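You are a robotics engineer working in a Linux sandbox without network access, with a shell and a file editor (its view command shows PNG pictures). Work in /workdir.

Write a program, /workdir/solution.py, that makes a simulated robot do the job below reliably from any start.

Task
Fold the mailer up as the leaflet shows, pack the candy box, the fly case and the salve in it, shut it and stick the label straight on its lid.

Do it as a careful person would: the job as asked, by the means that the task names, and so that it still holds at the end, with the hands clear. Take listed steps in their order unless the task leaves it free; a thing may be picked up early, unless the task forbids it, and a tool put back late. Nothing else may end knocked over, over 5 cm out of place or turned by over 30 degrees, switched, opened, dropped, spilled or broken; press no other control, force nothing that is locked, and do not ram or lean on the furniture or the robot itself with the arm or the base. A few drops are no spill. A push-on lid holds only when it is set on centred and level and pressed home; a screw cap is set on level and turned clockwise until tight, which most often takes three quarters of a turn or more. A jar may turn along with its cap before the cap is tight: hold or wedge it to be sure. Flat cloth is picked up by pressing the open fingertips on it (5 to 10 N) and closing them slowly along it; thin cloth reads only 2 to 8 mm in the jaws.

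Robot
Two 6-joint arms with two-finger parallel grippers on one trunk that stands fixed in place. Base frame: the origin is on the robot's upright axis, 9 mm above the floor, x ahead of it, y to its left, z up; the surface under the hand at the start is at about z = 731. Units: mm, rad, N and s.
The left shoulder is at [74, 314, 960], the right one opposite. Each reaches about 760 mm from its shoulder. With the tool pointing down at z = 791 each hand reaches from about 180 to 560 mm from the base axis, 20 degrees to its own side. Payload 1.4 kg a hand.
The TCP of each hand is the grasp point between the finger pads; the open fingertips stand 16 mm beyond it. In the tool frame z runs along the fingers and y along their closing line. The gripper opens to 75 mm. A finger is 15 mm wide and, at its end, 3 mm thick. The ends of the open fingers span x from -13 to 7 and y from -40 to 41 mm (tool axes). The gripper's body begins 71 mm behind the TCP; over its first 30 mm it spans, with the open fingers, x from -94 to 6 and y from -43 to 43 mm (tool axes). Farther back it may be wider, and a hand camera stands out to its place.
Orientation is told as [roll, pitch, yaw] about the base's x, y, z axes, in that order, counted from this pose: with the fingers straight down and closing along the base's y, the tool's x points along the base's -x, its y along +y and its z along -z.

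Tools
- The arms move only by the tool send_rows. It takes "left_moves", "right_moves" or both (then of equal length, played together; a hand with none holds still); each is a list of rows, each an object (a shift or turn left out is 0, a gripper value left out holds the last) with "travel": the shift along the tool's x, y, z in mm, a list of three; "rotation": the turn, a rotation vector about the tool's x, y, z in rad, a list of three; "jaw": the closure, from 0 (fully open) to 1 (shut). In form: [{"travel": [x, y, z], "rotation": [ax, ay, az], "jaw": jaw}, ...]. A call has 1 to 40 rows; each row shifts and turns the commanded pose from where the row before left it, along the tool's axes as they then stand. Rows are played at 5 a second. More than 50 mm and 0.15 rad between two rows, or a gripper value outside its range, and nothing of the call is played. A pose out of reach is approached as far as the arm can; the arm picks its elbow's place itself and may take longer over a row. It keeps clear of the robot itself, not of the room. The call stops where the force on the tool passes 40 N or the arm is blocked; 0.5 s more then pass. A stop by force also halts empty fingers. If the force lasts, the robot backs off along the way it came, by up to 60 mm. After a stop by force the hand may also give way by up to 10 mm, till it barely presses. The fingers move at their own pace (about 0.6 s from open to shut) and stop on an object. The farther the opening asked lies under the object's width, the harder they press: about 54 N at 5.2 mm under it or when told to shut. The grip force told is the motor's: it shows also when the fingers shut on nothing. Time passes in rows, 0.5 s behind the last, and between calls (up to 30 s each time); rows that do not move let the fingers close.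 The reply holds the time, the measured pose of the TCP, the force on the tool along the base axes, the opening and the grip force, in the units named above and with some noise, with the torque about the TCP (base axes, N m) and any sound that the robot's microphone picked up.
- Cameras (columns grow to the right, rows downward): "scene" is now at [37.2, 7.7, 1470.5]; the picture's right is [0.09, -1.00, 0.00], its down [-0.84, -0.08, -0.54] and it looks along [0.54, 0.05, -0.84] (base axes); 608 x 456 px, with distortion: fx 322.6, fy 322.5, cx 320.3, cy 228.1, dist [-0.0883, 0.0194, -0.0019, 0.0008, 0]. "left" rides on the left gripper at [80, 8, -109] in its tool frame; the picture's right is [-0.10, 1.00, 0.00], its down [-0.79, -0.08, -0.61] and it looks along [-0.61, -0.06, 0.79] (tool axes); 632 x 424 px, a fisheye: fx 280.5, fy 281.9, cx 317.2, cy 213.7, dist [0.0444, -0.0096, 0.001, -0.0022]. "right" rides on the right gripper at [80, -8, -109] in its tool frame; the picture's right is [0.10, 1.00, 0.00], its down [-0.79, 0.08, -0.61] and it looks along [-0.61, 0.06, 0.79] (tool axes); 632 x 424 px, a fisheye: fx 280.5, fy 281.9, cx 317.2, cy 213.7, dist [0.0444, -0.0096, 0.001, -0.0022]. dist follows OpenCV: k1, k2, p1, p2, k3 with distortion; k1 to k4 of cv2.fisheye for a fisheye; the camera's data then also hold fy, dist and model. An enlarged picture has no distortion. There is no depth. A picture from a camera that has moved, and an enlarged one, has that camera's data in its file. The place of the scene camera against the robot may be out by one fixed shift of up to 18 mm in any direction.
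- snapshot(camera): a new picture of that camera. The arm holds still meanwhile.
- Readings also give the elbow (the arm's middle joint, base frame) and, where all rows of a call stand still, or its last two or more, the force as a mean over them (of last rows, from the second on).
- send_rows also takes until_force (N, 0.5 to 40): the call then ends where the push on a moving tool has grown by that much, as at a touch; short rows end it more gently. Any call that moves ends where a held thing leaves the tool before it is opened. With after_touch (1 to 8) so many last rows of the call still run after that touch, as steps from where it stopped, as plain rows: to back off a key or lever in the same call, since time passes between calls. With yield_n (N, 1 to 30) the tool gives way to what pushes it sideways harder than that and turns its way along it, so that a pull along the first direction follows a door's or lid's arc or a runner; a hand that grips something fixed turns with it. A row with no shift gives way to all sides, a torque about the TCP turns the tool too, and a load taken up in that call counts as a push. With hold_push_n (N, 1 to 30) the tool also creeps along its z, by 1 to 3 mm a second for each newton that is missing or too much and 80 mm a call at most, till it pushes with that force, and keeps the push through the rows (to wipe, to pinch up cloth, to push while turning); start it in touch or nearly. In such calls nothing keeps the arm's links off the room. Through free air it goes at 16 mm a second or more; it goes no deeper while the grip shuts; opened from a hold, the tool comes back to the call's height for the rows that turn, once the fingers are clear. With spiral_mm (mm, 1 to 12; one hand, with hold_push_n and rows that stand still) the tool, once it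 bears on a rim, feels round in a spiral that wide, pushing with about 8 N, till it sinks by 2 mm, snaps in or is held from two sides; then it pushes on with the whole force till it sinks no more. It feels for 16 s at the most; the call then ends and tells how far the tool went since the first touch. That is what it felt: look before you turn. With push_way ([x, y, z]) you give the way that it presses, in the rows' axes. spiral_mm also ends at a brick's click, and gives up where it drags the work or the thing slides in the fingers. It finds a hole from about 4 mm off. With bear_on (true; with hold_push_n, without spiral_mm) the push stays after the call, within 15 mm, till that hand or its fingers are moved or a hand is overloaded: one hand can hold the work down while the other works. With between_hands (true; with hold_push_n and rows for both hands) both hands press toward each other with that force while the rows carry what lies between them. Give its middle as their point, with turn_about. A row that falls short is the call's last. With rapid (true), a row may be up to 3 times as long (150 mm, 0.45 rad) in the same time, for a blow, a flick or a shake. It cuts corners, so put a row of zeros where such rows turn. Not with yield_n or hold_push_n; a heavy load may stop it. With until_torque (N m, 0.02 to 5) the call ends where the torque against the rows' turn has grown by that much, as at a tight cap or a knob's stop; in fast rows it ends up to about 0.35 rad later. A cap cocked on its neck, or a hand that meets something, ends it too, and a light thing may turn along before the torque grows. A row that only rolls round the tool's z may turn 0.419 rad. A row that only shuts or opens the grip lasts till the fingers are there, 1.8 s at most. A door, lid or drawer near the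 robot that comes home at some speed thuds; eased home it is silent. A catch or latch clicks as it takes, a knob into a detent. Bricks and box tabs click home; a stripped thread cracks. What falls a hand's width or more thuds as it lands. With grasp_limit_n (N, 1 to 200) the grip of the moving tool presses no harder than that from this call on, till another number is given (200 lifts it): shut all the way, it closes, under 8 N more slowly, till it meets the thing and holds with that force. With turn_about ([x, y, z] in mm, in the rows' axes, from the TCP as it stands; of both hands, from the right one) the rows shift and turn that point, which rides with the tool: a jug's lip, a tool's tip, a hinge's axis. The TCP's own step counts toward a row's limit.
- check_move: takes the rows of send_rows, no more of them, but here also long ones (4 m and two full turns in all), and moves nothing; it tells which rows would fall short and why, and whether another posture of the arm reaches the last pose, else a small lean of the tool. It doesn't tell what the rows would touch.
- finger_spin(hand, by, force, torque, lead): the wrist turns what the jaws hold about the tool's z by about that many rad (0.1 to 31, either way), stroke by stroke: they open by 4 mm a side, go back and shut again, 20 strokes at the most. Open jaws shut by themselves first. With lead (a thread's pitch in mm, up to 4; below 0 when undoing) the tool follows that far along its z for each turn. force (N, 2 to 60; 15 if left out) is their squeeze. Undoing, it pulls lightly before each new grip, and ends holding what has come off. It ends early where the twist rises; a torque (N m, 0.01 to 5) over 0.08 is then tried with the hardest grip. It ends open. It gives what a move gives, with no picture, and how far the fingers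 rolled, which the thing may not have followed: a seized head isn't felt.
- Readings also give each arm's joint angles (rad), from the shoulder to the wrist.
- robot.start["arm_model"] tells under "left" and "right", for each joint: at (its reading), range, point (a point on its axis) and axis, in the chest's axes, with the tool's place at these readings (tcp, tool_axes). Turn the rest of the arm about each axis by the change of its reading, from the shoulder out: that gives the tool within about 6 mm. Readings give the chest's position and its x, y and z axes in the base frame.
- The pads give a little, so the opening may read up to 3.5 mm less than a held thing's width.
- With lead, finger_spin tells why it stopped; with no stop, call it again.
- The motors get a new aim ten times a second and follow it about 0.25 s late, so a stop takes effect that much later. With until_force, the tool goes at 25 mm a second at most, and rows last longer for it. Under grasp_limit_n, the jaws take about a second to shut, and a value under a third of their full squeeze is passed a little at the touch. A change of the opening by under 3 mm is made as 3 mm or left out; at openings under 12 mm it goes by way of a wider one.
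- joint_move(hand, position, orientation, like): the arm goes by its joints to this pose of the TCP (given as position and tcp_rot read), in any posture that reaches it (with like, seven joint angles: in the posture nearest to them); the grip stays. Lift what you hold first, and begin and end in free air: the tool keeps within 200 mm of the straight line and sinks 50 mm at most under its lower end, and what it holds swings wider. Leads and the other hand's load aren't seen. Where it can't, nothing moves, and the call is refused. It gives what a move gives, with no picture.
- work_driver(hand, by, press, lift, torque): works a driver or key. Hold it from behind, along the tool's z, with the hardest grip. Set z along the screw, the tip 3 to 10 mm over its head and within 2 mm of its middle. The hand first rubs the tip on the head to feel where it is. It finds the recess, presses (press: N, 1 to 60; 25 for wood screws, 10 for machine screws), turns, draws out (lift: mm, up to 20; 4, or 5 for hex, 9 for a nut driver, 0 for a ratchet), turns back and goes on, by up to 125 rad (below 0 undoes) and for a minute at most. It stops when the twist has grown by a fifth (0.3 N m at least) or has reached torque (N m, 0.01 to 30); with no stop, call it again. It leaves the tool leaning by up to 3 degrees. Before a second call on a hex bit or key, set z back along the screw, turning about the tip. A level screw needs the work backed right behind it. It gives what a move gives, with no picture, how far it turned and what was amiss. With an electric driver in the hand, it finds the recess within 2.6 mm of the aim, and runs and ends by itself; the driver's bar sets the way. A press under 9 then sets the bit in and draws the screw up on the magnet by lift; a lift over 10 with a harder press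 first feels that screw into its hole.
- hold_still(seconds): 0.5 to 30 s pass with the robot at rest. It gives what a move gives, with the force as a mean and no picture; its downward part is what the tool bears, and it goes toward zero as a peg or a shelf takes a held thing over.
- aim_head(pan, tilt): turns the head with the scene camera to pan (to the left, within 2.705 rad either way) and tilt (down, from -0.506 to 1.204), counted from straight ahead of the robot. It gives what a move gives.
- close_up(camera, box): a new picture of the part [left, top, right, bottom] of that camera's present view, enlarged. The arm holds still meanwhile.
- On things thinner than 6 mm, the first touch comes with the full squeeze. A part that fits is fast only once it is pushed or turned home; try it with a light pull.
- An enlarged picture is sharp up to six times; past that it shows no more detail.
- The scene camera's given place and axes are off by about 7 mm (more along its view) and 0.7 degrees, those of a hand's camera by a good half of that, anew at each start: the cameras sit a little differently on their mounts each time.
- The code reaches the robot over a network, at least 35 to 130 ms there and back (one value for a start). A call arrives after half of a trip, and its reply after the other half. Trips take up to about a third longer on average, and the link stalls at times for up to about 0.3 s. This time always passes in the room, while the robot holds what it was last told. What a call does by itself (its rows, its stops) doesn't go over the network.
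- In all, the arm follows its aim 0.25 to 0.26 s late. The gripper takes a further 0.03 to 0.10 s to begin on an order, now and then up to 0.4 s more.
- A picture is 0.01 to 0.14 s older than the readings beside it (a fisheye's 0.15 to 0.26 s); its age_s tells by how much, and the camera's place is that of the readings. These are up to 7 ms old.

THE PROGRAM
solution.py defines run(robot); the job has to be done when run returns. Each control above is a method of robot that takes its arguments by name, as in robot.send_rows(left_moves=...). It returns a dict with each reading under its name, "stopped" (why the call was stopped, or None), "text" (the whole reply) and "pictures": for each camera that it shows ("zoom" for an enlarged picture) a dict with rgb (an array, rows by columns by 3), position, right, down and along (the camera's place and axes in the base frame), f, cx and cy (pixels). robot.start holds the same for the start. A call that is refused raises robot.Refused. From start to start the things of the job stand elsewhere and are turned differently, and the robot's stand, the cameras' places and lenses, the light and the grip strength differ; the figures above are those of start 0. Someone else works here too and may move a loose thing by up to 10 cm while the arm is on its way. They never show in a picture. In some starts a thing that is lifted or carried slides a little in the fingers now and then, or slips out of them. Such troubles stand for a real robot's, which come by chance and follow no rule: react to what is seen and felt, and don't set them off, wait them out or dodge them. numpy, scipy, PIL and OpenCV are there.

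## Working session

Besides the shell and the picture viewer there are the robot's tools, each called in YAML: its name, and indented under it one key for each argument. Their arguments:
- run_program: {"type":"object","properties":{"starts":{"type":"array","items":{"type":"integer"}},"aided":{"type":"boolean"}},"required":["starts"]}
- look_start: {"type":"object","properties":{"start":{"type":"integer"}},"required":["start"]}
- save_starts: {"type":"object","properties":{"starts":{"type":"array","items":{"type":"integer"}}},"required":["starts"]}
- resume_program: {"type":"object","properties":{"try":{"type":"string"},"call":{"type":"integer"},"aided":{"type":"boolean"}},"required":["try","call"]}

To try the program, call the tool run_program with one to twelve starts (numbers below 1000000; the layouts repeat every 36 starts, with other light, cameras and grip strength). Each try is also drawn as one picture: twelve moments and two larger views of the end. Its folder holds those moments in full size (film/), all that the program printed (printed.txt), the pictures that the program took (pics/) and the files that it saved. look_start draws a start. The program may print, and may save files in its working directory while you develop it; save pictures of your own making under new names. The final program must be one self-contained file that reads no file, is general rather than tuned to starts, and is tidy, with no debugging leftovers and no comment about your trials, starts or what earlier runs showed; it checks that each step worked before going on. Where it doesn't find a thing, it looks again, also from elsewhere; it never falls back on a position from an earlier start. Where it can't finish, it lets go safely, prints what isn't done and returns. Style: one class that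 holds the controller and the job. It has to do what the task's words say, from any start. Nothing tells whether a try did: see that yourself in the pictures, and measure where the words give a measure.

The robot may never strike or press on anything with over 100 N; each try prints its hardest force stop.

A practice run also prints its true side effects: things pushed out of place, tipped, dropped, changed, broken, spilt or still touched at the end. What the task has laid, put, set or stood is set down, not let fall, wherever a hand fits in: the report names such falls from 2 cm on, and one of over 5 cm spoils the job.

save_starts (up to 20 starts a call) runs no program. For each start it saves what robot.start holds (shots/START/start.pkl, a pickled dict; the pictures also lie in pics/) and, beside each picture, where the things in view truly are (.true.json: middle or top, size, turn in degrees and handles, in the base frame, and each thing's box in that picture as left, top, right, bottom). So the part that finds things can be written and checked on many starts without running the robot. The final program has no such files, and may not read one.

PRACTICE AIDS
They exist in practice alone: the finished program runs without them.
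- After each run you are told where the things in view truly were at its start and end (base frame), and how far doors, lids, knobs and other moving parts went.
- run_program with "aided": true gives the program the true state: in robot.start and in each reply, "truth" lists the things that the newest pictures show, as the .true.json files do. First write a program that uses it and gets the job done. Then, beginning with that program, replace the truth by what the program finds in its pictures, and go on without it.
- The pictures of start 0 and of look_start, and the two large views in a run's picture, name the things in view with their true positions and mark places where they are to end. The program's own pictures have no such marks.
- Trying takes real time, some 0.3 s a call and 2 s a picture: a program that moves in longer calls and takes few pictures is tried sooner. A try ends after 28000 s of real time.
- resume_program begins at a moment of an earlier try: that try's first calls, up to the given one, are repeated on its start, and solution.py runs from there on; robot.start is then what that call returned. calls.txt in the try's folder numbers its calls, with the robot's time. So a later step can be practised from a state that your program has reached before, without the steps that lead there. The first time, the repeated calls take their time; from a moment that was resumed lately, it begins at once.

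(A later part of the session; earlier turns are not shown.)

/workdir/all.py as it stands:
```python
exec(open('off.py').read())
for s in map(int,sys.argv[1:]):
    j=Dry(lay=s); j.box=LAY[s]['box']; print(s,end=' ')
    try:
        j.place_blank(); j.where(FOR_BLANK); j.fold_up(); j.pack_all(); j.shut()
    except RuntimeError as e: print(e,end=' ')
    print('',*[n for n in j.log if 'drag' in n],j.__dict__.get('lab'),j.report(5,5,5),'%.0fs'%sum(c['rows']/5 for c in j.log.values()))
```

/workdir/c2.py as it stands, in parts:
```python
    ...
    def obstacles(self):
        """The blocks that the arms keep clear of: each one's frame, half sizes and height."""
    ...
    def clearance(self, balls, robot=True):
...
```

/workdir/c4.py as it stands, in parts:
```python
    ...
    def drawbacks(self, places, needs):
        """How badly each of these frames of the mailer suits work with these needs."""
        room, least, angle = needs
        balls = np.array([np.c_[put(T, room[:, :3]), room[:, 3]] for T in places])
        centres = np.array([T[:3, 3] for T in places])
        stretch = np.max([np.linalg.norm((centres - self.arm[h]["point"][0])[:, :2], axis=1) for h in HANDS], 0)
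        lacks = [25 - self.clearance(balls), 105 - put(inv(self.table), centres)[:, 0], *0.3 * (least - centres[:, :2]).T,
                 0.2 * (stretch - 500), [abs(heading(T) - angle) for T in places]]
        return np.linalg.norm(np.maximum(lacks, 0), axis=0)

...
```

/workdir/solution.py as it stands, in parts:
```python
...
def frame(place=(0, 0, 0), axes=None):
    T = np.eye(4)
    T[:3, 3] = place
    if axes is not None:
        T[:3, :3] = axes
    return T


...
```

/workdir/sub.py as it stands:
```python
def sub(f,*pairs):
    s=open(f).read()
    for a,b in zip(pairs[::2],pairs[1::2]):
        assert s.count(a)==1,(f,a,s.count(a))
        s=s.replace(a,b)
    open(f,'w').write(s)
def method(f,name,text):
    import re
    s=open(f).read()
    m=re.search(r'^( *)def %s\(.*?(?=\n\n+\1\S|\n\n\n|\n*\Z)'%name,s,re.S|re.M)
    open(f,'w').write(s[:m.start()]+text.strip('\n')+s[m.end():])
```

```bash
cd /workdir && cat c1.py c2.py
```

```text
FRICTION_LAG = np.array([4.5, 13, 9, 10, 8, 8]) / 1000
STIFFNESS = np.array([80, 80, 80, 10, 10, 10.0])
ELBOW_UP = np.array([0, 0.8, 1.4, 0.9, 1.5, 0])
ERROR_SPREAD = np.array([[20, 20, 20, .02, .02, .03], [.01, .02, .02, .04, .04, .08], [0, .001, .002, .006, .006, 0],
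                         [0, 0, 0, .004, .004, .002], [4, 4, 4, .01, .01, .01]])
SIDE = {"left": 1, "right": -1}
OTHER = {"left": "right", "right": "left"}
PARK = {h: frame([240, SIDE[h] * 400, 1000], DOWN) for h in HANDS}
UP = np.array([0, 0, 1.0])
END = (0, 0, TIP)
FLAT_END = (0, -3, TIP)
CORNER = (7, 0, TIP)
FAR_TIP = (7, 22, TIP)
FINGERTIPS = [[6.5, -39.3, TIP], [6.5, 39.3, TIP]]
# Views of the flat blank for a hand's camera: tilt and place.
VIEWS = [((0, 0, 0), (-50, 30, 170)), ((-35, 20, 10), (-60, 100, 130)), ((-10, 42, 0), (-60, 150, 125)),
         ((15, 35, 25), (-130, 80, 125)), ((20, 0, 30), (-160, 0, 125)), ((45, 10, 5), (-60, -20, 125)),
         ((60, -8, -8), (-10, 130, 125)), ((90, 28, 0), (-30, 170, 125)), ((90, 10, 30), (-110, 60, 125)),
         ((130, 25, 15), (-20, 90, 140))]
MIDDLE = (38.6, 0, 0)
# Small panels, on which a fingertip has the best hold of the flat blank.
SPOTS = np.array([(x, s * y, 0) for x, y in ((-78, 112), (0, 128), (78, 112), (165, 105)) for s in (1, -1)])
SLIDE_TILTS = [(50, 25, 12), (10, 22, 8), (90, 15, 20), (10, 10, 0), (-30, 10, 0), (120, 12, 12), (-45, 8, 20)]
FETCH_TILT = (45, 50, 18)
CLAMP_TILT = (0, 0, 50)
DAB_TILT = (90, 45, 5)
SHUT = {"lid": 90, "tuck": 90}
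LABEL_PLACE = (0, -20, 60)
GRIP = frame([-4, 0, 3], turn([0, 1, 0], -10) @ DOWN) @ frame([-7, 0, -TIP])
# The roll of a side: the outer and the inner wall's angles, how far up the finger bears, the opening, the lean.
ROLL = [(60, 35, 38, 54, 15), (80, 45, 38, 62, 15), (92, 55, 40, 72, 15), (92, 80, 43, 72, 18), (92, 86, 44, 54, 18),
        (92, 100, 45, 54, 15), (92, 120, 46, 48, 10), (91, 135, 46, 40, 5), (90, 150, 46, 30, 0)]
# What each part of the work asks of the mailer's place: the room that card and hands take up round it (as balls),
# the least x and y for the arms' reach, and the best heading.
FOR_BLANK = (np.vstack([np.c_[RIM[::6], np.zeros(len(RIM[::6]))],
                        [(67, 269, 82, 20), (57, 301, 146, 20), (144, 215, 235, 13), (125, 268, 255, 13), (85, 160, 55, 20),
                         (-125, -190, 80, 25), (49, -155, 53, 20), (181, -181, 59, 13), (249, -211, 89, 13), (97, -216, 114, 13),
                         (-46, 270, 106, 20), (-216, 166, 74, 20)]]), (440, -20), 0)
FOR_RIGHT = (np.vstack([string((-110, -150, 10), (70, -190, 10), 25, 3),
                        [(0, -110, 0, 25), (55, 95, 0, 0), (65, 130, 120, 0), (16, 150, 111, 20), (101, -64, 103, 13),
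                         (136, -123, 237, 36), (-195, 100, 100, 20)]]), (435, 40), 8)
FOR_EARS = (np.vstack([string((-40, -225, 10), (40, -215, 10), 20, 2), [(40, -268, 82, 20), (-160, -215, 90, 20)], FOR_RIGHT[0][:6]]), (420, 0), 8)
FOR_LEFT = (np.array([(102, 217, 194, 13), (65, 303, 149, 20), (63, 275, 128, 20), (80, 130, 110, 10), (-60, -115, 95, 15),
                      (55, 95, 0, 0), (55, -95, 0, 0), (-55, -95, 0, 0), (55, -130, 90, 0), (-195, -100, 100, 20)]), (425, -20), 4)
# The things to pack: the width across the grip, and where each is to lie in the mailer.
GOODS = {"candy box": (48, (12, -26, 1.5)), "salve": (49, (12, 43, 1.5)), "fly case": (36, (10, 0, 18.5))}


def lean(yaw=0.0, left=0.0, ahead=0.0):
    """Tool axes: fingers down, turned by yaw, then swung to point to the left and ahead (degrees)."""
    return turn([1, 0, 0], left) @ turn([0, 1, 0], -ahead) @ turn(UP, yaw) @ DOWN


def heading(T):
    return float(np.degrees(np.arctan2(T[1, 0], T[0, 0])))


def steps(a, b, step=15):
    return np.linspace(a, b, 2 + int(abs(b - a) / step))[1:]


def polar(hinge, angle, r, off=0.0):
    """(outward, up) of a point r along a flap at this angle, off behind its inner face."""
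    c, s = np.cos(np.radians(angle)), np.sin(np.radians(angle))
    return hinge + r * c + off * s, 1.5 + r * s - off * c


def rolled(outer, angle, r, off=0.0):
    """A point r along a side's inner wall that stands at this angle on the raised outer wall, off behind it."""
    return np.array([0, *np.add(polar(93.3, outer, 62), polar(0, angle, r, off))]) - (0, 0, 3)


def row(start, end):
    step = inv(start) @ end
    return {"travel": step[:3, 3].tolist(), "rotation": rotvec(step).tolist()}


def drawn_back(pose, distance):
    """The tool's frame, moved off half upward and half along the fingers."""
    return frame(distance * unit(UP - pose[:3, 2])) @ pose


class Packer:
    """Leads the two soft arms and does the job with them. A step that cannot be done raises RuntimeError."""

    def __init__(self, robot):
        self.robot = robot
        self.state = robot.start
        self.arm = {h: arm_model(robot.start, h) for h in HANDS}
        self.sent = {h: self.reading(h) for h in HANDS}
        self.lag = dict.fromkeys(HANDS, FRICTION_LAG)
        self.stay()
        self.adrift = True
        self.clicks = 0
        self.level = self.box = self.work = np.eye(4)
        self.scene = self.table = self.leaflet = self.feeder = None
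        self.folds = dict.fromkeys(NAMES[1:], 0.0)
        self.locked = set()
        self.packing, self.packed = False, []

    # The arms

    def reading(self, hand):
        R = Rot.from_euler("xyz", self.state[hand + "_tcp_rot"]).as_matrix()
        return frame(self.state[hand + "_position"], R @ DOWN)

    def motors(self, hand):
        return inverse(self.arm[hand], self.reading(hand), np.array(self.state[hand + "_joint angles"])[JOINTS])[0]

    def tool(self, hand):
        push = -np.array(self.state[hand + "_wrist_force"]) * self.push[hand].any()
        return true_tool(self.arm[hand], self.motors(hand), push)

    def opening(self, hand):
        return self.state[hand + "_gripper_width"]

    def solve(self, hand, goal, q, push=None):
        """Motor angles that bring the real tool to goal, and the miss in mm."""
        arm = self.arm[hand]
        for _ in range(4):
            before = q
            q, miss = inverse(arm, goal @ inv(true_tool(arm, q, push)) @ forward(arm, q)[0], q)
            if np.abs(q - before).max() < 0.02:
                break
        return q, miss

    def reaches(self, hand, path):
        """Whether the robot would take the hand through these frames without falling short."""
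        q, aims = self.q[hand], [self.sent[hand]]
        for goal in path:
            q = self.solve(hand, goal, q)[0]
            aims.append(forward(self.arm[hand], q)[0])
        return "every row is in reach" in self.robot.check_move(**{hand + "_moves": list(map(row, aims, aims[1:]))})["text"]

    def move(self, paths, speed=150, jaw=None, push=None, rest=0, **options):
        """Lead the hands along their lists of frames, together. push: the forces (N, work frame) to end each leg with."""
        paths = {h: p if isinstance(p, list) else [p] for h, p in paths.items()}
        jaw, push = jaw or {}, push or {}
        legs = max([len(p) for p in paths.values()] + [1])
        for h in [*jaw, *push]:
            paths.setdefault(h, [self.goal[h]] * legs)
        forces = {h: np.broadcast_to(push.get(h, (0, 0, 0)), (legs, 3)) @ self.work[:3, :3].T for h in paths}
        plan = {h: [] for h in paths}
        for leg in range(legs):
            gaps = [inv(self.goal[h]) @ path[leg] for h, path in paths.items()]
            count = 1 + int(max(max(np.linalg.norm(D[:3, 3]) / (speed / 5),
                                    np.linalg.norm(rotvec(D)) / min(0.13, speed / 400)) for D in gaps))
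            for h, path in paths.items():
                first, force = self.goal[h], self.push[h]
                for t in np.arange(1, count + 1) / count:
                    self.goal[h] = between(first, path[leg], t)
                    self.push[h] = force + t * (forces[h][leg] - force)
                    q = self.solve(h, self.goal[h], self.q[h], self.push[h])[0]
                    self.way[h] = np.clip(self.way[h] + (q - self.q[h]) / 0.003, -1, 1)
                    self.trim[h] *= np.exp(-np.abs(q - self.q[h]) / 0.05)
                    self.q[h] = q
                    plan[h].append(self.aim(h))
        self.play(plan, jaw, rest, **options)

    def aim(self, hand):
        """The pose to command so that the motors come to self.q, against friction and the wanted push."""
        arm, q = self.arm[hand], self.q[hand]
        give = forward(arm, q)[1][:3].T @ self.push[hand] / 1000 / STIFFNESS
        return forward(arm, np.clip(q + self.lag[hand] * self.way[hand] + self.trim[hand] + give, *arm["range"].T))[0]

    def play(self, plan, jaw, rest=0, **options):
        """Send the rows that lead through the planned poses; go on after a slip or a row that falls a little short."""
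        count = len(next(iter(plan.values()))) + rest
        poses = [{h: plan[h][min(k, len(plan[h]) - 1)] if h in plan else self.sent[h] for h in HANDS} for k in range(count)]
        hands, breaks = list(plan), 0
        while poses:
            rows, trail = {h: [] for h in hands}, []
            for index, aims in enumerate(poses):
                gaps = [inv(self.sent[h]) @ aims[h] for h in hands]
                parts = 1 + int(max(max(np.linalg.norm(D[:3, 3]) / 49, np.linalg.norm(rotvec(D)) / 0.148) for D in gaps))
                for left in range(parts, 0, -1):
                    before, self.sent = self.sent, {h: between(self.sent[h], aims[h], 1 / left) for h in HANDS}
                    trail.append((index, self.sent))
                    for h in hands:
                        rows[h].append(row(before[h], self.sent[h]))
            for h, opening in jaw.items():
                rows[h][0]["jaw"] = float(np.clip(1 - opening / 75, 0, 1))
            try:
                self.state = self.robot.send_rows(**{h + "_moves": r[:40] for h, r in rows.items()}, **options)
            except self.robot.Refused as refusal:
                self.state = {**self.state, "stopped": str(refusal), "text": ""}
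            self.clicks += "heard: click" in self.state["text"]
            stop = self.state["stopped"] or ""
            why = stop or "".join(re.findall(r".*out of reach.*", self.state["text"]))
            played = min(int(re.search(r"row (\d+)|$", why).group(1) or 40), len(trail))
            index, self.sent = trail[played - 1]
            if stop:
                self.sent = {h: self.reading(h) for h in HANDS}
            if why:
                self.adrift, hands, breaks = True, HANDS, breaks + 1
                short = int(re.search(r"short by (\d+)|$", why).group(1) or 99)
                if breaks > 40 or short > 30 and "left the tool" not in stop:
                    self.stay()
                    raise RuntimeError("a move was cut short: " + why)
            poses = poses[index + (not stop):]

    def stay(self):
        """Drop what was planned, and go on from where the arms are."""
        self.q = {h: self.motors(h) for h in HANDS}
        self.goal = {h: true_tool(self.arm[h], self.q[h]) for h in HANDS}
        self.way, self.trim, self.push = ({h: np.zeros(n) for h in HANDS} for n in (6, 6, 3))

    def settle(self, hand):
        """Take out what friction has left between the goal and the tool, in free air."""
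        for _ in range(4):
            if np.linalg.norm(self.tool(hand)[:3, 3] - self.goal[hand][:3, 3]) < 1.2:
                return
            gap = self.q[hand] - self.motors(hand)
            back = (gap * self.way[hand] < 0) & (np.abs(gap) > 0.0015)
            self.trim[hand] = np.where(back, 0, self.trim[hand] + 0.8 * gap)
            self.way[hand] = np.where(back, 0.8 * np.sign(gap), self.way[hand])
            self.play({hand: [self.aim(hand)]}, {})

    def anchor(self):
        """A stop leaves the commanded poses unknown; in free air, a move by the joints fixes them again."""
        for h in HANDS if self.adrift else ():
            pose = self.aim(h)
            angles = Rot.from_matrix(pose[:3, :3] @ DOWN).as_euler("xyz")
            self.state = self.robot.joint_move(hand=h, position=pose[:3, 3].tolist(), orientation=angles.tolist(),
                                               like=self.state[h + "_joint angles"])
            self.sent[h] = pose
        self.adrift = False

    def wait(self, seconds):
        self.state = self.robot.hold_still(seconds=seconds)
        self.clicks += "heard: click" in self.state["text"]

    def let_go(self):
        self.move({}, jaw={h: min(self.opening(h) + 15, 75) for h in HANDS}, grasp_limit_n=200)

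    def withdraw(self, *hands):
        """Take the hands up from the work and out of the head's view."""
        away = [h for h in hands or HANDS if not np.allclose(self.goal[h], PARK[h], atol=0.01)]
        rise = {h: max(self.box[2, 3] + 120 - self.goal[h][2, 3], 20) for h in away}
        if away:
            self.move({h: [frame(10 * UP) @ self.goal[h], drawn_back(self.goal[h], rise[h]), PARK[h]] for h in away}, 220)

    def pose(self, hand, point, tilt=(0, 0, 0), tip=END):
        """The tool's frame with its point tip at a point of the work frame; tilt is yaw, inward and ahead.

        All three are written for the left hand and mirrored for the right."""
        s = SIDE[hand]
        return (self.work @ frame(np.multiply(point, [1, s, 1]), lean(-s * tilt[0], -s * tilt[1], tilt[2]))
                @ frame(np.multiply(tip, [-1, -s, -1])))

    def tip(self, hand, tip=END):
        mirror = [1, SIDE[hand], 1]
        return put(inv(self.work) @ self.tool(hand), np.multiply(tip, mirror)) * mirror

    def go(self, hand, points, tilt=(0, 0, 0), tip=END, speed=120, push=(0, 0, 0), jaw=None, rest=0, **options):
        points = np.atleast_2d(points)
        poses = [self.pose(hand, p, t, tip) for p, t in zip(points, np.broadcast_to(tilt, points.shape))]
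        self.move({hand: poses}, speed, None if jaw is None else {hand: jaw},
                  {hand: np.multiply(push, [1, SIDE[hand], 1])}, rest, **options)

    def come(self, hand, points, tilt=(0, 0, 0), tip=END, jaw=0):
        """Come in fast to the first point, and more slowly through the others."""
        self.go(hand, points[0], tilt, tip, 220, jaw=jaw)
        self.go(hand, points[1:], tilt, tip)

    def press(self, hand, x, y, tilt, force=20):
        """Come down on the card and pin it to the table with the fingertips."""
        above = (x, y, 0) + 110 * unit(UP - lean(0, -tilt[1], tilt[2])[:, 2])
        self.come(hand, [above, (x, y, 30), (x, y, 15)], tilt)
        self.pin(hand, x, y, tilt, force)

    def pin(self, hand, x, y, tilt, force=20):
        self.go(hand, [(x, y, z) for z in (5, 1.5, 1.5, 1.5)], tilt, speed=25, push=np.outer([0, 4, force / 2, force], -UP))

    def hold(self, hand, force=17):
        self.press(hand, -8, 33, (0, 17, 22), force)

    def sweep(self, hand, place, angles, tilt, force=0.0, speed=70, rest=0):
        """Lead the fingertips through place(angle) at tilt(angle), pushing along their way."""
        ahead = np.sign(angles[-1] - angles[0])
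        pushes = [force * unit(place(a + ahead) - place(a)) for a in angles]
        self.go(hand, [place(a) for a in angles], [tilt(a) for a in angles], END, speed, pushes, rest=rest)

    def give(self, hand, way):
        """How many mm a newton pushes the tool back along this way of the work frame."""
        lever = forward(self.arm[hand], self.q[hand])[1][:3].T @ self.work[:3, :3] @ np.multiply(way, [1, SIDE[hand], 1])
        return float(np.sum(lever**2 / STIFFNESS)) / 1000

    def rub(self, tracks, tilts):
        """Set the fingertips on something that lies on the table, and draw it along their tracks of points."""
        def poses(k, *heights):
            return {h: [self.pose(h, track[k] + z * UP, tilts[h]) for z in heights] for h, track in tracks.items()}
        forces, last = dict.fromkeys(tracks, 3.0), len(next(iter(tracks.values()))) - 1
        self.move(poses(0, 110, 14), 200, dict.fromkeys(tracks, 0))
        self.move(poses(0, 0), 25, push=dict.fromkeys(tracks, -3 * UP))
        for k in [*range(1, last + 1), last]:
            ways = {h: unit(track[k] - track[k - 1] + 1e-6) for h, track in tracks.items()}
            self.move(poses(k, 0), 60, push={h: forces[h] * ways[h] * [1, SIDE[h], 1] - 3 * UP for h in tracks})
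            for h, track in tracks.items():
                forces[h] = np.clip(forces[h] + (track[k] - self.tip(h)) @ ways[h] / self.give(h, ways[h]), 0, 7)
        self.move(poses(last, 4, 60), 150)

    def bend(self, hand, place, angles, tilt, force=3.0, most=9.0, way=None):
        """Lead the fingertips through place(angle) step by step, pushing as hard as it takes to keep up."""
        least = 0.7 * force
        for angle in angles:
            along = unit(way(angle) if way else place(angle + 1) - place(angle))
            for _ in range(4):
                self.go(hand, place(angle), tilt(angle), END, 70, force * along)
                lag, before = (place(angle) - self.tip(hand)) @ along, force
                force = np.clip(force + 0.8 * lag / self.give(hand, along), least, most)
                if lag < (3 if angle == angles[-1] else 5) or before == most:
                    break

    # Seeing

    def look(self, point, radius):
        """An enlarged picture of the head's camera round a point; pic["T"] maps the world into it."""
        P = put(self.scene["T"], point)
        u, v = project(self.scene, P)
        half = max(radius * self.scene["f"] / P[2], 38)
        height, width = self.scene["rgb"].shape[:2]
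        box = np.clip([u - half * 4 / 3, v - half, u + half * 4 / 3, v + half], 0, [width, height] * 2)
        pic = dict(self.robot.close_up(camera="scene", box=[int(b) for b in box])["pictures"]["zoom"])
        pic["T"] = inv(self.level @ camera_frame(pic))
        return pic

    def overview(self):
        self.scene = dict(self.robot.snapshot(camera="scene")["pictures"]["scene"])
        self.scene["T"] = inv(self.level @ camera_frame(self.scene))
        return self.scene

    def find_blank(self):
        """Find the flat blank. As it lies level, it also tells how the head's camera really sits."""
        self.move({h: [frame([240, self.goal[h][1, 3], 1000], DOWN), PARK[h]] for h in HANDS}, 220)
        self.anchor()
        for pan, tilt in ((0.08, 1.05), (0.3, 0.9), (-0.2, 0.9)):
            self.state = self.robot.aim_head(pan=pan, tilt=tilt)
            T = self.overview()["T"]
            rough = inv(T) @ match_outline(self.scene, T @ frame([420, 0, 741]), range(0, 360, 5), 300)
            pic = self.look(put(rough, [50, 0, 0]), 240)
            T, good, _ = fit_outline(pic, pic["T"] @ rough)
            if good > 100:
                box = inv(pic["T"]) @ T
                self.box = frame(box[:3, 3], turn(UP, heading(box)))
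                self.level = self.box @ inv(box)
                self.scene["T"] = self.scene["T"] @ inv(self.level)
                return
        raise RuntimeError("the flat mailer is not to be seen")

    def find_room(self):
        self.table = find_table(self.overview(), put(self.box, MIDDLE))
        self.leaflet = find_leaflet(self.scene, self.table)

    def survey(self, expected):
        """Measure where the mailer is and how its panels stand; expected holds the folds that should have changed."""
        spreads = {name: max(abs(angle - self.folds[name]) + 30, 45) for name, angle in expected.items()}
        flat = {name: 0.0 for name, angle in self.folds.items() if abs(angle) < 8}
        spreads = np.array([0] + [spreads.get(name, 0.5 if name in self.locked else 2 if name in flat else 20) for name in NAMES[1:]])
        # The step may also have changed nothing, but that takes more evidence.
        guesses = {(0, *{**self.folds, **flat, **change}.values(), 0, 0): doubt for change, doubt in (({}, 8), (expected, 0))}
        # While the back wall is low, the lid's weight may tip the base up.
        backs = self.folds["back"], expected.get("back", 0)
        tips = range(0, 29, 4) if backs[0] < 33 and max(backs) > 5 else [0]
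        for shift, swing, enough in ((40, 12, 0.7), (150, 50, 0.7), (260, 60, 0.55)):
            pic = self.look(put(self.box, (25, 0, 50)), shift + (90 if "right top" in self.locked else 145))
            fits = [(doubt, *fit_shape(pic, pic["T"] @ self.box @ across(51.5, -tip), np.array(guess), spreads, shift, swing))
                    for tip in tips for guess, doubt in guesses.items()]
            shape, found = max(fits, key=lambda fit: fit[1] - fit[0])[2:]
            if found > enough:
                self.box = self.work = self.box @ frame([*shape[-2:], 0], turn(UP, shape[0]))
                self.folds = dict(zip(NAMES[1:], shape[1:-2]))
                return
        raise RuntimeError("the mailer is not to be seen as it should be")

    def calibrate(self, hand):
        """Find the arm's errors from views of the flat blank through the hand's own camera."""
        arm, views, pics, lags = self.arm[hand], [], [], []
        self.work = frame(put(self.box, MIDDLE))
        for tilt, place in VIEWS:
            goal = self.pose(hand, place, tilt, (0, 0, 0))
            back = unit((arm["point"][0] - goal[:3, 3]) * [1, 1, 0])
            goals = (frame(nearer * back) @ goal for nearer in (0, 40, -40, 80, -80, 120, -120, 160, -160))
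            goal = next((g for g in goals if self.room(hand, g) > 15 and self.reaches(hand, [g])), None)
            if goal is None:
                continue
            with suppress(RuntimeError):
                self.move({hand: goal}, 220, rest=1)
            if self.adrift:
                self.withdraw()
                self.anchor()
                continue
            lags.append(self.lag[hand] + (self.q[hand] - self.motors(hand)) * self.way[hand])
            pic = dict(self.robot.snapshot(camera=hand)["pictures"][hand])
            pic["mount"] = inv(self.reading(hand)) @ camera_frame(pic)
            pics.append(pic)
            T, good, found = fit_outline(pic, match_outline(pic, inv(camera_frame(pic)) @ self.box, range(-9, 10, 3), 60))
            if good > 70 and good > 0.85 * found:
                views.append((self.motors(hand), self.box @ inv(T)))
        self.withdraw()
        if len(views) < 5:
            return False
        self.lag[hand] = np.median(lags, 0)
        mount = between(pics[0]["mount"], pics[-1]["mount"], 0.5)
        tips = find_fingertips(pics, put(inv(mount), FINGERTIPS))

        def miss(x):
            e = x.reshape(5, 6) * ERROR_SPREAD
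            K = mount @ small(e[4])
            out = [x * 0.6, (project(pics[0], put(inv(K), FINGERTIPS)) - tips).ravel() * 1.5]
            for q, C in views:
                E = K @ inv(C) @ true_tool(arm, q, error=e)
                out += [E[:3, 3], rotvec(E) * 200]
            return np.concatenate(out)
        fit = least_squares(miss, np.zeros(30), loss="soft_l1", f_scale=1.5, max_nfev=25)
        arm["error"] = fit.x.reshape(5, 6) * ERROR_SPREAD
        arm["mount"] = mount @ small(arm["error"][4])
        self.goal[hand] = true_tool(arm, self.q[hand])
        before = self.box
        self.survey({})
        moved = np.linalg.norm(put(inv(before) @ self.box, RIM) - RIM, axis=1).max()
        self.note(hand, 'cal', len(views), fit.fun[30:34], '%.2f' % fit.fun[34:].std(), '%.1f' % moved)
        return fit.fun[34:].std() < 2 and moved < 4

    def recentre(self):
        """Shift the world, which the head's camera has set, to where the two arms have it."""
        point = self.box[:3, 3]
        shift = frame(point - np.mean([put(small(arm["error"][0]), point) for arm in self.arm.values()], 0))
        self.note('recentre', shift[:3, 3], self.truth.get('mailer', {}).get('centre', point) - point)
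        self.level, self.box = shift @ self.level, shift @ self.box
        self.W = shift @ self.__dict__.get('W', shift)
        for h in HANDS:
            self.arm[h]["error"][0, :3] += shift[:3, 3]
            self.goal[h] = shift @ self.goal[h]

    def hand_view(self, hand):
        pic = dict(self.robot.snapshot(camera=hand)["pictures"][hand])
        pic["T"] = inv(self.tool(hand) @ self.arm[hand]["mount"])
        return pic

    def patch_near(self, pic, name, point, half, lift=0.0, slack=14):
        return find_patch(pic, name, frame([*point[:2], self.box[2, 3] + PATCHES[name][1] + lift]), (half, half), slack)

    def find(self, name):
        """Where a thing lies on the table: as the head sees it, or else as a hand does from above its side of the table."""
        hand = "right" if name == "label" else "left"
        middle = put(inv(self.table), self.leaflet[:3, 3])[1] + (-430 if name == "label" else 70)
        area = self.table @ frame([200, middle, PATCHES[name][1]]), (260, 260 if name == "label" else 400)
        rough = find_patch(self.overview(), name, *area, 20)
        found = None if rough is None else self.patch_near(self.look(rough[:3, 3], 80), name, rough[:3, 3], 80)
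        for x, y in ((230, 400), (330, 500), (380, 280), (330, 100)):
            if found is not None:
                break
            self.move({hand: frame([x, SIDE[hand] * y, 1000], DOWN)}, 220, {hand: 75}, rest=1)
            found = find_patch(self.hand_view(hand), name, *area)
        if found is None:
            raise RuntimeError(f"the {name} is not to be seen")
        return found

    def obstacles(self):
        """The blocks that the arms keep clear of: each one's frame, half sizes and height."""
        blocks = [(frame([0, 0, 875]), (160, 450), 0)] + [(frame(arm["point"][0] * [1, 1, 0]), (50, 50), 1060) for arm in self.arm.values()]
        if self.leaflet is not None:
            blocks += [(self.leaflet @ frame([65, 210, 0]), (65 - top / 5, 210), top + 60) for top in (0, 60, 120, 190)]
        if self.feeder is not None:
            blocks += [(self.feeder @ frame([34, 0, 0]), (72, 60), 3)]
        if self.packing:
            blocks += [(self.box, (55, 95), 60), (self.box @ frame([54, 0, 0]), (4, 130), 160), (self.box @ frame([54, 0, 0]), (4, 80), 212)]
        return blocks

    def clearance(self, balls, robot=True):
        gaps = []
        for T, halves, top in self.obstacles()[0 if robot else 3:]:
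            P = put(inv(T), balls[..., :3])
            P[..., :2] = np.abs(P[..., :2])
            beyond = P - (*halves, top)
            gaps.append(np.linalg.norm(np.maximum(beyond, 0), axis=-1) + np.minimum(beyond.max(-1), 0) - balls[..., 3])
        return np.min(gaps, (0, -1))

    def room(self, hand, pose):
        """By how many mm the arm, fingertips aside, clears the obstacles at this pose; below zero where it does not reach."""
        q, miss = self.solve(hand, pose, ELBOW_UP)
        balls = arm_balls(self.arm[hand], q)
        return -50 - miss if miss > 1 else self.clearance(balls[np.linalg.norm(balls[:, :3] - pose[:3, 3], axis=1) > 35])
```

```bash
cd /workdir && cat c3.py; cat mk.py steps.sh lg.sh
```

```text
    # Folding the body

    def achieve(self, panel, least, expected, step, *arguments, tries=5):
        """Repeat a step, with a fresh look after each go, until a panel stands at this angle at least."""
        while self.angle(panel) < least:
            if not tries:
                raise RuntimeError(f"the mailer's {panel} stays at {self.angle(panel):.0f} degrees")
            tries -= 1
            self.attempt(expected, step, *arguments)

    def attempt(self, expected, step, *arguments):
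        """Do a step, clear the hands and see what has come of it; expected holds the folds that it is to change."""
        self.work = self.box
        try:
            step(*arguments)
        except RuntimeError:
            self.let_go()
        self.withdraw()
        self.anchor()
        self.survey(expected)

    def angle(self, panel):
        """A panel's fold; for an inner wall, the sum of the two folds above the outer wall."""
        return self.folds[panel] + (self.folds[panel.replace("inner", "top")] if "inner" in panel else 0)

    def on_inner(self, hand, r, off=0.0):
        outer = self.folds[hand + " outer"]
        return rolled(outer, outer + self.angle(hand + " inner"), r, off)

    def raise_inner(self, hand):
        """Lift a side's flat inner wall by rubbing up along its edge, then fold it over so that it stays upright."""
        hinge, length = 151.3, 62.2
        if self.folds["back"] > 50:
            self.hold(OTHER[hand])
        else:
            self.press(OTHER[hand], 0, 0, (60, 40, 5))
        self.go(hand, (-25, 220, 120), speed=220, jaw=0)
        if self.angle(hand + " inner") < 20:
            edge, angles = hinge + length, [10, 22, 36, 50]
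            self.go(hand, [(-25, edge + 5, 25), (-25, edge + 4.5, 6)], tip=FLAT_END, speed=80)
            self.go(hand, (-25, edge + 3.5, -0.5), tip=FLAT_END, speed=20, push=(0, 0, -1))
            self.go(hand, (-25, edge, -0.5), tip=FLAT_END, speed=6, push=(0, -7, 0))
            self.go(hand, [(-25, *polar(hinge, a, length, 2)) for a in angles], np.outer(angles, (0, -0.2, 0)), FLAT_END, 50,
                    [(0, *np.subtract(polar(0, a, -6.5, -min(2.5, a / 6)), (0, 1.5))) for a in angles], rest=8)
            self.go(hand, [(-25, *polar(hinge, 50, length + d, 2)) for d in (0, 20)], (0, -10, 0), FLAT_END, 60)
        angles = steps(70, 130)
        path = [(hinge + length + 8, 25), (hinge + length + 5, 5)]
        path += [(y, max(z - 16, 5)) for y, z in (polar(hinge, a, length, 3) for a in (20, 35, 50, 65))]
        path += [polar(hinge, a, length - 13, 3) for a in angles]
        push = [(0, 0, 0)] * 3 + [(0, -1.25, 0)] * 3 + [2.5 * turn([1, 0, 0], a)[:, 2] for a in angles]
        self.go(hand, [(-10, y, z) for y, z in path], (0, 0, 24), FLAT_END, 70, push, rest=17)
        self.go(hand, (-25, 190, 100), (0, 0, 24))

    def crease_wall(self, end):
        """Pin the front (-1) or back (1) wall and tip the base up by the raised inner wall, to start that crease."""
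        grip = self.on_inner("left", 34) + (-17, -2, 0)
        pin, leans, most = ((80, 40, 5), (-8, -15, -22, -29), 55) if end < 0 else ((90, 40, 10), (50, 43, 36, 29), 48)

        def place(a):
            return put(across(51.5 * end, -a), grip)

        def tilt(a):
            return 0, 0, first - end * a

        def ease(ahead):
            poses = self.pose("left", grip, (0, 0, ahead)), self.pose("left", place(most) + (25 * end, 0, 0), (0, 0, ahead - end * most))
            return min(20, *(self.room("left", pose) for pose in poses))
        first = max(leans, key=ease)
        self.note('first', first, round(ease(first)))
        self.press("right", 72 * end, 0, pin)
        self.come("left", [grip + (-10, 20, 90), grip], tilt(0), jaw=55)
        self.go("left", grip, tilt(0), jaw=0, rest=3)
        self.sweep("left", place, steps(0, most, 8), tilt, 4, 60, 15)
        self.go("left", place(0.45 * most), tilt(0.45 * most), speed=60)
        self.go("right", [(72 * end, 0, 4), (55 * end, 10, 70)], pin, speed=60)
        self.go("left", [grip + 10 * UP, grip], [tilt(8), tilt(0)], speed=60)
        self.go("left", grip, tilt(0), jaw=50, rest=1)

    def bend_front(self):
        """Fold the front wall far over, so that it springs back to upright."""
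        def wall(a):
            (x1, z1), (x2, z2), t = polar(51.5, a, 57.5, 8), polar(51.5, a, 44, 5), np.clip((a - 55) / 25, 0, 1)
            return (1 - t) * np.array([-x1, 62, max(z1 - 12, 9)]) + t * np.array([-x2, 62, z2])

        def way(a):
            return turn([0, 1, 0], max(a, 55))[:, 2]
        tilt = (90, 25, 15)
        self.press("left", 28, 0, (25, 25, 8))
        self.come("right", [(-115, 90, 100), (-120, 62, 30), (-118, 62, 9)], tilt)
        self.bend("right", wall, steps(20, 80), lambda a: tilt, way=way)
        self.bend("right", wall, steps(80, 152), lambda a: tilt, 5, 12, way)
        self.wait(8)
        self.go("right", [wall(a) for a in steps(150, 60)] + [(-95, 62, 100)], tilt)

    @staticmethod
    def behind_lid(a, x=228, y=55):
        return put(across(51.5, a), (x, y, -np.interp(a, [20, 120], [22, 6])))

    @staticmethod
    def lid_tilt(a):
        return 0, 45, np.interp(a, [20, 60, 140], [32, 28, 0])

    def reach_behind_lid(self, hand):
        a = max(self.folds["back"] - 10, 15)
        place = self.behind_lid(a)
        self.come(hand, [(min(place[0], 60), 170, place[2] + 70), place + (0, 45, 40), place + (0, 45, 0), place], self.lid_tilt(a))
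        return a

    def leave_lid(self, hand, a, down_to):
        self.sweep(hand, self.behind_lid, steps(a, down_to), self.lid_tilt, speed=110)
        self.go(hand, self.behind_lid(down_to) + (0, 110, 30), self.lid_tilt(down_to))

    def lift_back(self):
        """Fold the back wall up, with the lid for a lever; first level the base, which the lid's weight may have tipped."""
        self.come("left", [(22, 25, 110), (28, 0, 30), (24, 3, 10)], (25, 25, 8))
        self.pin("left", 0, 20, (5, 8, 26))
        self.bend("right", self.behind_lid, steps(self.reach_behind_lid("right"), 81), self.lid_tilt, 1.5, 4)
        self.wait(3)
        self.leave_lid("right", 81, 36)

    def bend_back(self):
        """Fold the back wall far over; the last of it by a push on the wall itself, which spares the lid's crease."""
        grip, tilt, xs = self.on_inner("left", 34) + (-15, 0, 0), (0, 30, 5), np.array([190, 160, 130, 112, 100])
        self.come("left", [grip + (-25, 25, 90), grip], (0, 15, 20), jaw=50)
        self.go("left", grip, (0, 15, 20), jaw=0, rest=3)
        self.bend("right", self.behind_lid, steps(self.reach_behind_lid("right"), 136), self.lid_tilt, 1.5, 3)
        self.go("right", [self.behind_lid(134, x, 50) for x in xs], tilt, speed=50, push=np.outer(-320 / (xs - 51.5), UP))
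        self.bend("right", lambda a: self.behind_lid(a, 100, 50), [142, 150], lambda a: tilt, 7, 12, lambda a: (-0.3, 0, -1))
        self.wait(8)
        self.go("right", [self.behind_lid(134, x, 50) for x in (100, 130, 170, 228)], tilt, speed=80)
        self.leave_lid("right", 134, 78)
        self.go("left", grip, (0, 15, 20), jaw=50, rest=1)

    def fold_ear(self, hand, end):
        """Sweep the front (-1) or back (1) ear in, and far enough beyond for it to stay."""
        def arc(e):
            c, s = np.cos(np.radians(e)), np.sin(np.radians(e))
            return np.array([end * (53 - 37 * s + 5 * c), 90 + 37 * c + 10 * s, np.interp(e, [20, 70], [11, 20])])

        def tilt(e):
            if end > 0:
                return 120, np.interp(e, [0, 90], [35, 25]), np.interp(e, [0, 90], [27, 22])
            swung = np.interp(e, [50, 120], [1, 0]) if self.locked else 0
            return 90 + 38 * swung, 32 - 5 * swung, np.interp(e, [50, 110], [20, 3])
        wall = "back" if end > 0 else "front"
        ear, sag = self.folds[f"{hand} {wall} ear"], max(0.5 * (84 - self.folds[wall]), 0)
        self.hold(OTHER[hand])
        if end > 0 and ear < -20:
            # An ear that points backward hides behind the wing, and is first fetched out from the side.
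            behind = np.array([69 + sag - 46 * np.sin(np.radians(ear)), arc(ear)[1] + 2, 30])
            self.come(hand, behind + [(-10, 80, 80), (0, 35, 30), (0, 0, 0)], FETCH_TILT)
            self.bend(hand, lambda e: arc(e) + 19 * UP, steps(ear, 28), lambda e: FETCH_TILT, 1, 4)
            self.go(hand, (40, 170, 100), FETCH_TILT)
            ear = -8
        out = max(-0.8 * ear, 0) + sag
        way_in = [(20, 170, 120), (72 + out, 160, 75), (82 + out, 128, 11)] if end > 0 else [(-95 - out, 160, 110), (-75 - out, 128, 11)]
        self.come(hand, way_in, np.add(tilt(0), (0, 0, 0.6 * out * (end > 0))))
        self.bend(hand, arc, [0, 20, 40, 60], tilt, 1, 5)
        self.bend(hand, arc, np.linspace(83, 152 if self.locked else 155 + 4 * end, 4), tilt, 1.5, 5)
        self.wait(4)
        self.go(hand, [(6, 75, 24), (-2, 110, 30), (0, 125, 75)] if end > 0 else [(-6, 75, 24), (0, 75, 80), (0, 135, 95)], tilt(150))

    def nudge_walls(self, hand):
        """Push the front and back walls upright again, as folding the ears leans them outward."""
        self.press(OTHER[hand], -14, 33, (0, 17, 22), 14)
        self.reach_behind_lid(hand)
        self.go(hand, [self.behind_lid(a, 236, 58) for a in (82, 93)], (0, 45, 24), speed=60, push=(-0.7, 0, 0), rest=3)
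        self.leave_lid(hand, 93, 78)
        tilt = (90, 35, 20)
        self.go(hand, (-40, 160, 170), tilt)
        self.go(hand, [(-80, 80, 100), (-76, 72, 42)], tilt)
        self.go(hand, (-53, 72, 42), tilt, speed=40, push=(2, 0, 0), rest=3)
        self.go(hand, [(-72, 72, 42), (-80, 100, 130)], tilt)

    def pull_side(self, hand):
        """Pull the outer wall upright by the inner one and hold it there, so that it stays half up."""
        grip, outer = self.on_inner(hand, 38), self.folds[hand + " outer"]
        self.hold(OTHER[hand], 12)
        self.come(hand, [grip + (-30, 25, 90), grip], (0, 15, 20), jaw=50)
        self.go(hand, grip, (0, 15, 20), jaw=0, rest=3)
        self.bend(hand, lambda a: rolled(a, min(75 + a / 3, 90), 38), steps(outer, 94, 20), lambda a: (0, max(15 - a / 3, 0), 22), 3, 5)
        self.wait(4)
        self.go(hand, rolled(55, 80, 38), (0, 10, 22))
        self.go(hand, rolled(55, 80, 38), (0, 10, 22), jaw=30)
        self.go(hand, rolled(55, 80, 80), (0, 15, 25))

    def roll_side(self, hand):
        """With the open jaws astride the side, roll its inner wall over the ears and squeeze the two walls together."""
        start = self.on_inner(hand, 40, 14)
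        self.hold(OTHER[hand], 12)
        self.come(hand, [start + (0, 20, 55), start], (0, 15, 28), (0, -27, TIP), 54)
        for outer, inner, r, jaw, inward in ROLL:
            self.go(hand, rolled(outer, outer + inner, r, 4), (0, inward, 28), (0, -jaw / 2, TIP), 50, jaw=jaw)
        self.go(hand, (0, 89.5, 18), (0, 0, 28), speed=30, jaw=0, rest=12)
        self.go(hand, [(0, 85, 20), (0, 80, 45), (0, 90, 80), (0, 150, 110)], (0, 5, 28), speed=60, jaw=75)

    def crease_top(self, hand):
        """Push the arched side upright by its ridge and press the ridge flat, which starts its second crease."""
        def ridge(outer, r=63):
            return np.array([0, *polar(93.3, outer + 4, r)]) - 1.5 * UP
        outer = self.folds[hand + " outer"]
        self.hold(OTHER[hand], 12)
        self.come(hand, [ridge(outer - 5, 140), ridge(outer, 75)], (90, 35, 20))
        self.settle(hand)
        self.go(hand, ridge(outer), (90, 35, 20), speed=30, push=(0, -1, -1.5))
        self.go(hand, [ridge(a) for a in np.linspace(outer, 90, 4)[1:]], [(90, inward, 20) for inward in (32, 26, 20)],
                speed=30, push=[(0, -2.5, -2), (0, -2.5, -3), (0, -3, -4)])
        self.go(hand, (0, 89, 60), (90, 15, 20), speed=30, push=(0, -2, -10))
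        self.withdraw(OTHER[hand])
        self.go(hand, (0, 89, 60), (90, -5, 20), speed=30, push=(0, -2.5, -15), rest=35)
        self.go(hand, [(0, 89, 61), (0, 105, 75), (0, 150, 110)], (90, 5, 20), speed=50)

    def seat_tab(self, hand):
        """Roll the side shut again and stroke it down between the fingers, till its tab finds the slot."""
        outer, tilt = self.folds[hand + " outer"], (0, 0, 28)
        self.hold(OTHER[hand], 8)
        self.come(hand, [(-10, *polar(93.3, outer + 8, 120, 14)), (0, *polar(93.3, outer, 56, 11))], (0, 30, 28), (0, 30, TIP), 60)
        self.go(hand, [(0, *polar(93.3, a, 47, 2)) for a in steps(outer, 92)], (0, 30, 28), (0, 30, TIP), 50, (0, -2, 0))
        for z, jaw, inward in ((47, 50, 12), (35, 46, 5), (25, 36, 0), (22, 22, 0)):
            self.go(hand, (0, 92, z), (0, inward, 28), (0, jaw / 2, TIP), 40, jaw=jaw)
        self.go(hand, (0, 90, 32), tilt, speed=30, jaw=14, rest=2)
        for _ in range(3):
            self.go(hand, (0, 90, 40), tilt, speed=30, jaw=14)
            self.go(hand, (0, 90, 40), tilt, jaw=10, rest=3)
            self.go(hand, (0, 90, 14), tilt, speed=20, push=(0, 0, -3), rest=3)
            self.go(hand, (0, 90, 14), tilt, jaw=16, rest=3)
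            self.go(hand, (0, 90, 40), tilt, speed=30)
            self.go(hand, (0, 90, 40), tilt, jaw=0, rest=5, grasp_limit_n=3)
            for force in (4, 8, 12, 16):
                if not self.clicks and self.tip(hand)[2] > 28:
                    self.go(hand, (0, 90, self.tip(hand)[2] - 4), tilt, speed=30, push=(0, 0, -force), rest=2)
            self.go(hand, (0, 90, self.tip(hand)[2]), tilt, speed=30, push=(0, 0, -1), rest=1)
            self.go(hand, (0, 90, self.tip(hand)[2]), tilt, jaw=15, rest=2, grasp_limit_n=200)
            if self.clicks:
                break
        self.go(hand, (0, 88, 30), tilt, jaw=70, rest=3)
        self.go(hand, [(0, 88, 80), (0, 120, 110)], tilt)

    def press_top(self, hand, most):
        """Press a rolled side home from above."""
        self.come(hand, [(0, 120, 120), (0, 89, 72)], (90, 0, 20))
        self.settle(hand)
        for force in (2, *steps(2, most, 6)):
            self.go(hand, (0, 89, 60), (90, 0, 20), speed=30, push=(0, 0, -force), rest=2)
        self.go(hand, [(0, 89, 65), (0, 89, 90)], (90, 0, 20))

    def fold_side(self, hand):
        outer, top, inner = (f"{hand} {wall}" for wall in ("outer", "top", "inner"))
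        self.achieve(inner, 50, {inner: 68}, self.raise_inner, hand)
        for end, ear in ((1, hand + " back ear"), (-1, hand + " front ear")):
            self.achieve(ear, 75, {ear: 90}, self.fold_ear, hand, end)
        if self.locked:
            self.place_box(FOR_RIGHT)
        else:
            self.attempt({}, self.nudge_walls, hand)
        self.achieve(outer, 35, {outer: 52, inner: 25}, self.pull_side, hand)
        self.clicks = 0
        self.achieve(inner, 68, {outer: 52, top: 32, inner: 74}, self.roll_side, hand)
        for count, force in enumerate((14, 22, 22, 25, 25, 25)):
            if self.folds[outer] < 80:
                if min(self.folds["front"], self.folds["back"]) < 84:
                    self.attempt({}, self.nudge_walls, hand)
                self.attempt({outer: 52, top: 50, inner: 68}, self.crease_top, hand)
            if self.folds[outer] < 80 or count > 1:
                self.clicks = 0
                self.attempt({outer: 90, top: 85, inner: 94}, self.seat_tab, hand)
            if self.folds[outer] > 80:
                self.attempt({outer: 90, top: 87, inner: 92}, self.press_top, hand, force)
                if self.clicks and self.folds[outer] > 80:
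                    shut = ["front", "back", outer, top, inner, hand + " back ear", hand + " front ear"]
                    self.folds.update(dict.fromkeys(shut, 89.5))
                    self.locked.update(shut)
                    return
        raise RuntimeError(f"the tab of the mailer's {hand} side does not click")

    def fold_walls(self):
        self.achieve("left inner", 50, {"left inner": 68}, self.raise_inner, "left")
        self.achieve("front", 15, {"front": 25}, self.crease_wall, -1)
        self.achieve("back", 13, {"back": 20}, self.crease_wall, 1)
        front, back = ({wall: 87, f"left {wall} ear": -10, f"right {wall} ear": -10} for wall in ("front", "back"))
        self.achieve("front", 60, front, self.bend_front)
        self.achieve("back", 30, {"back": 39}, self.lift_back)
        self.achieve("front", 82, front, self.bend_front)
        self.achieve("back", 83, back, self.bend_back)
import sys,base64,glob,pickle,os,zlib
# mk.py [exp.py] [run call] | mk.py final
FILES='base card vis track things c1 c2 c3 c4'.split()
src=''.join(open(f+'.py').read()+('' if f[0]=='c' and f!='card' else '\n\n') for f in FILES)
st=[]
if sys.argv[1:]==['final']: open('solution.py','w').write(src); sys.exit()
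for r,c in zip(sys.argv[2::2],sys.argv[3::2]):
    f=glob.glob('runs/%s/%03d_*.state'%(r,int(c)))[0]
    st+=[base64.b64encode(zlib.compress(open(f,'rb').read())).decode()]; print('resume',f)
open('solution.py','w').write(src+open('dev.py').read()+(open(sys.argv[1]).read() if len(sys.argv)>1 else '')+f'\nSTATE={st!r}\n')
compile(open('solution.py').read(),'s','exec')
#!/bin/bash
# steps.sh run: repeated steps, stops and the end of each try
for d in runs/$1_start*; do echo -n "${d#runs/$1_start}: "; python3 - $d <<'PY'
import sys,re,collections
t=open(sys.argv[1]+'/printed.txt').read(); s=re.findall(r'^\[\d+ (\S+)\] (\d+)s',t,re.M); c=collections.Counter(x[0] for x in s)
print(s[-1][1]+'s' if s else '',*['%s*%d'%kv for kv in c.items() if kv[1]>1+(kv[0]=='look')+2*(kv[0]=='mid') or kv[0][:4] in('drag','turn')],
 *['STOP%s:%s'%(a,'force' if 'force' in b else 'slip' if 'left the' in b else b[:60]) for a,b in re.findall(r'STOP (\d+) \[.*\] (.*)',t)],*['%s@%s'%(b,a) for a,b in re.findall(r'! (\d+) heard: (?!click)(\w+)',t)],
 *re.findall(r'# label \[.*|Stopped.*|EXC.*|REFUSED.{60}',t))
PY
done
#!/bin/bash
# lg.sh run start [from call] [to call]: compact log
grep -v -e '^ *$' -e 'stops so far' runs/$1_start$2/printed.txt | sed -e 's/ | err \(-\?[0-2]\),\(-\?[0-2]\),-\?[01]\.[0-9]//' -e 's/ [0-9]*s / /' -e 's/hand out of reach, approached as far as the arm can: row [0-9]* //' -e 's/  ! \([0-9]*\) heard: /!\1 /' | awk -v a=${3:-0} -v b=${4:-99999} '/^\[/{n=substr($1,2)+0} n>=a&&n<=b' | cut -c1-170
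```

```bash
cd /workdir && cat > /tmp/p.py <<'EOF'
from sub import *
sub('c2.py','''    def obstacles(self):
        """The blocks that the arms keep clear of: each one's frame, half sizes and height."""
        blocks = [(frame([0, 0, 875]), (160, 450), 0)] + [(frame(arm["point"][0] * [1, 1, 0]), (50, 50), 1060) for arm in self.arm.values()]
''','''    def obstacles(self, robot=True, mailer=True):
        """The blocks that the arms keep clear of: each one's frame, half sizes and height."""
        blocks = []
        if robot:
            blocks += [(frame([0, 0, 875]), (160, 450), 0)]
            blocks += [(frame(arm["point"][0] * [1, 1, 0]), (50, 50), 1060) for arm in self.arm.values()]
''','''        if self.packing:
''','''        if mailer and self.packing:
''','''    def clearance(self, balls, robot=True):
        gaps = []
        for T, halves, top in self.obstacles()[0 if robot else 3:]:''','''    def clearance(self, balls, **which):
        gaps = []
        for T, halves, top in self.obstacles(**which):''')
sub('c4.py','25 - self.clearance(balls), 105','25 - self.clearance(balls, mailer=False), 105')
EOF
PYTHONPATH=. python3 /tmp/p.py && grep -n "obstacles()\|clearance(" *.py | grep -v solution.py | grep -v "^c[1-4]" ; python3 mk.py && time python3 all.py 9 22 2>&1 | cut -c1-200 | tail -40
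```

```text
off.py:45:                m=np.hypot(np.linalg.norm(D[:3,3]),57*np.linalg.norm(rotvec(D))); o=s.clearance(b)
9 (444,-16,0|0)(420,48,8|0)(420,48,8|5)(420,48,8|5)(420,48,8|5)(420,48,8|5)(420,48,8|4)(420,48,8|5)(420,48,8|5) None packc:o-49 packs:o-49 packf:o-34 fold_tuck:o-14 954s
22 (428,16,6|18)(428,16,6|5)(428,16,6|8)(428,16,6|8)c [479. 310.] [-60   0](428,16,6|8)(428,16,6|8)(428,16,6|8)f [453. 425.] [-40   0](428,16,6|8)(428,16,6|2)(428,16,6|8)(428,16,6|8) dragc dragf None 
real	0m25.132s
user	0m23.257s
sys	0m0.252s
```

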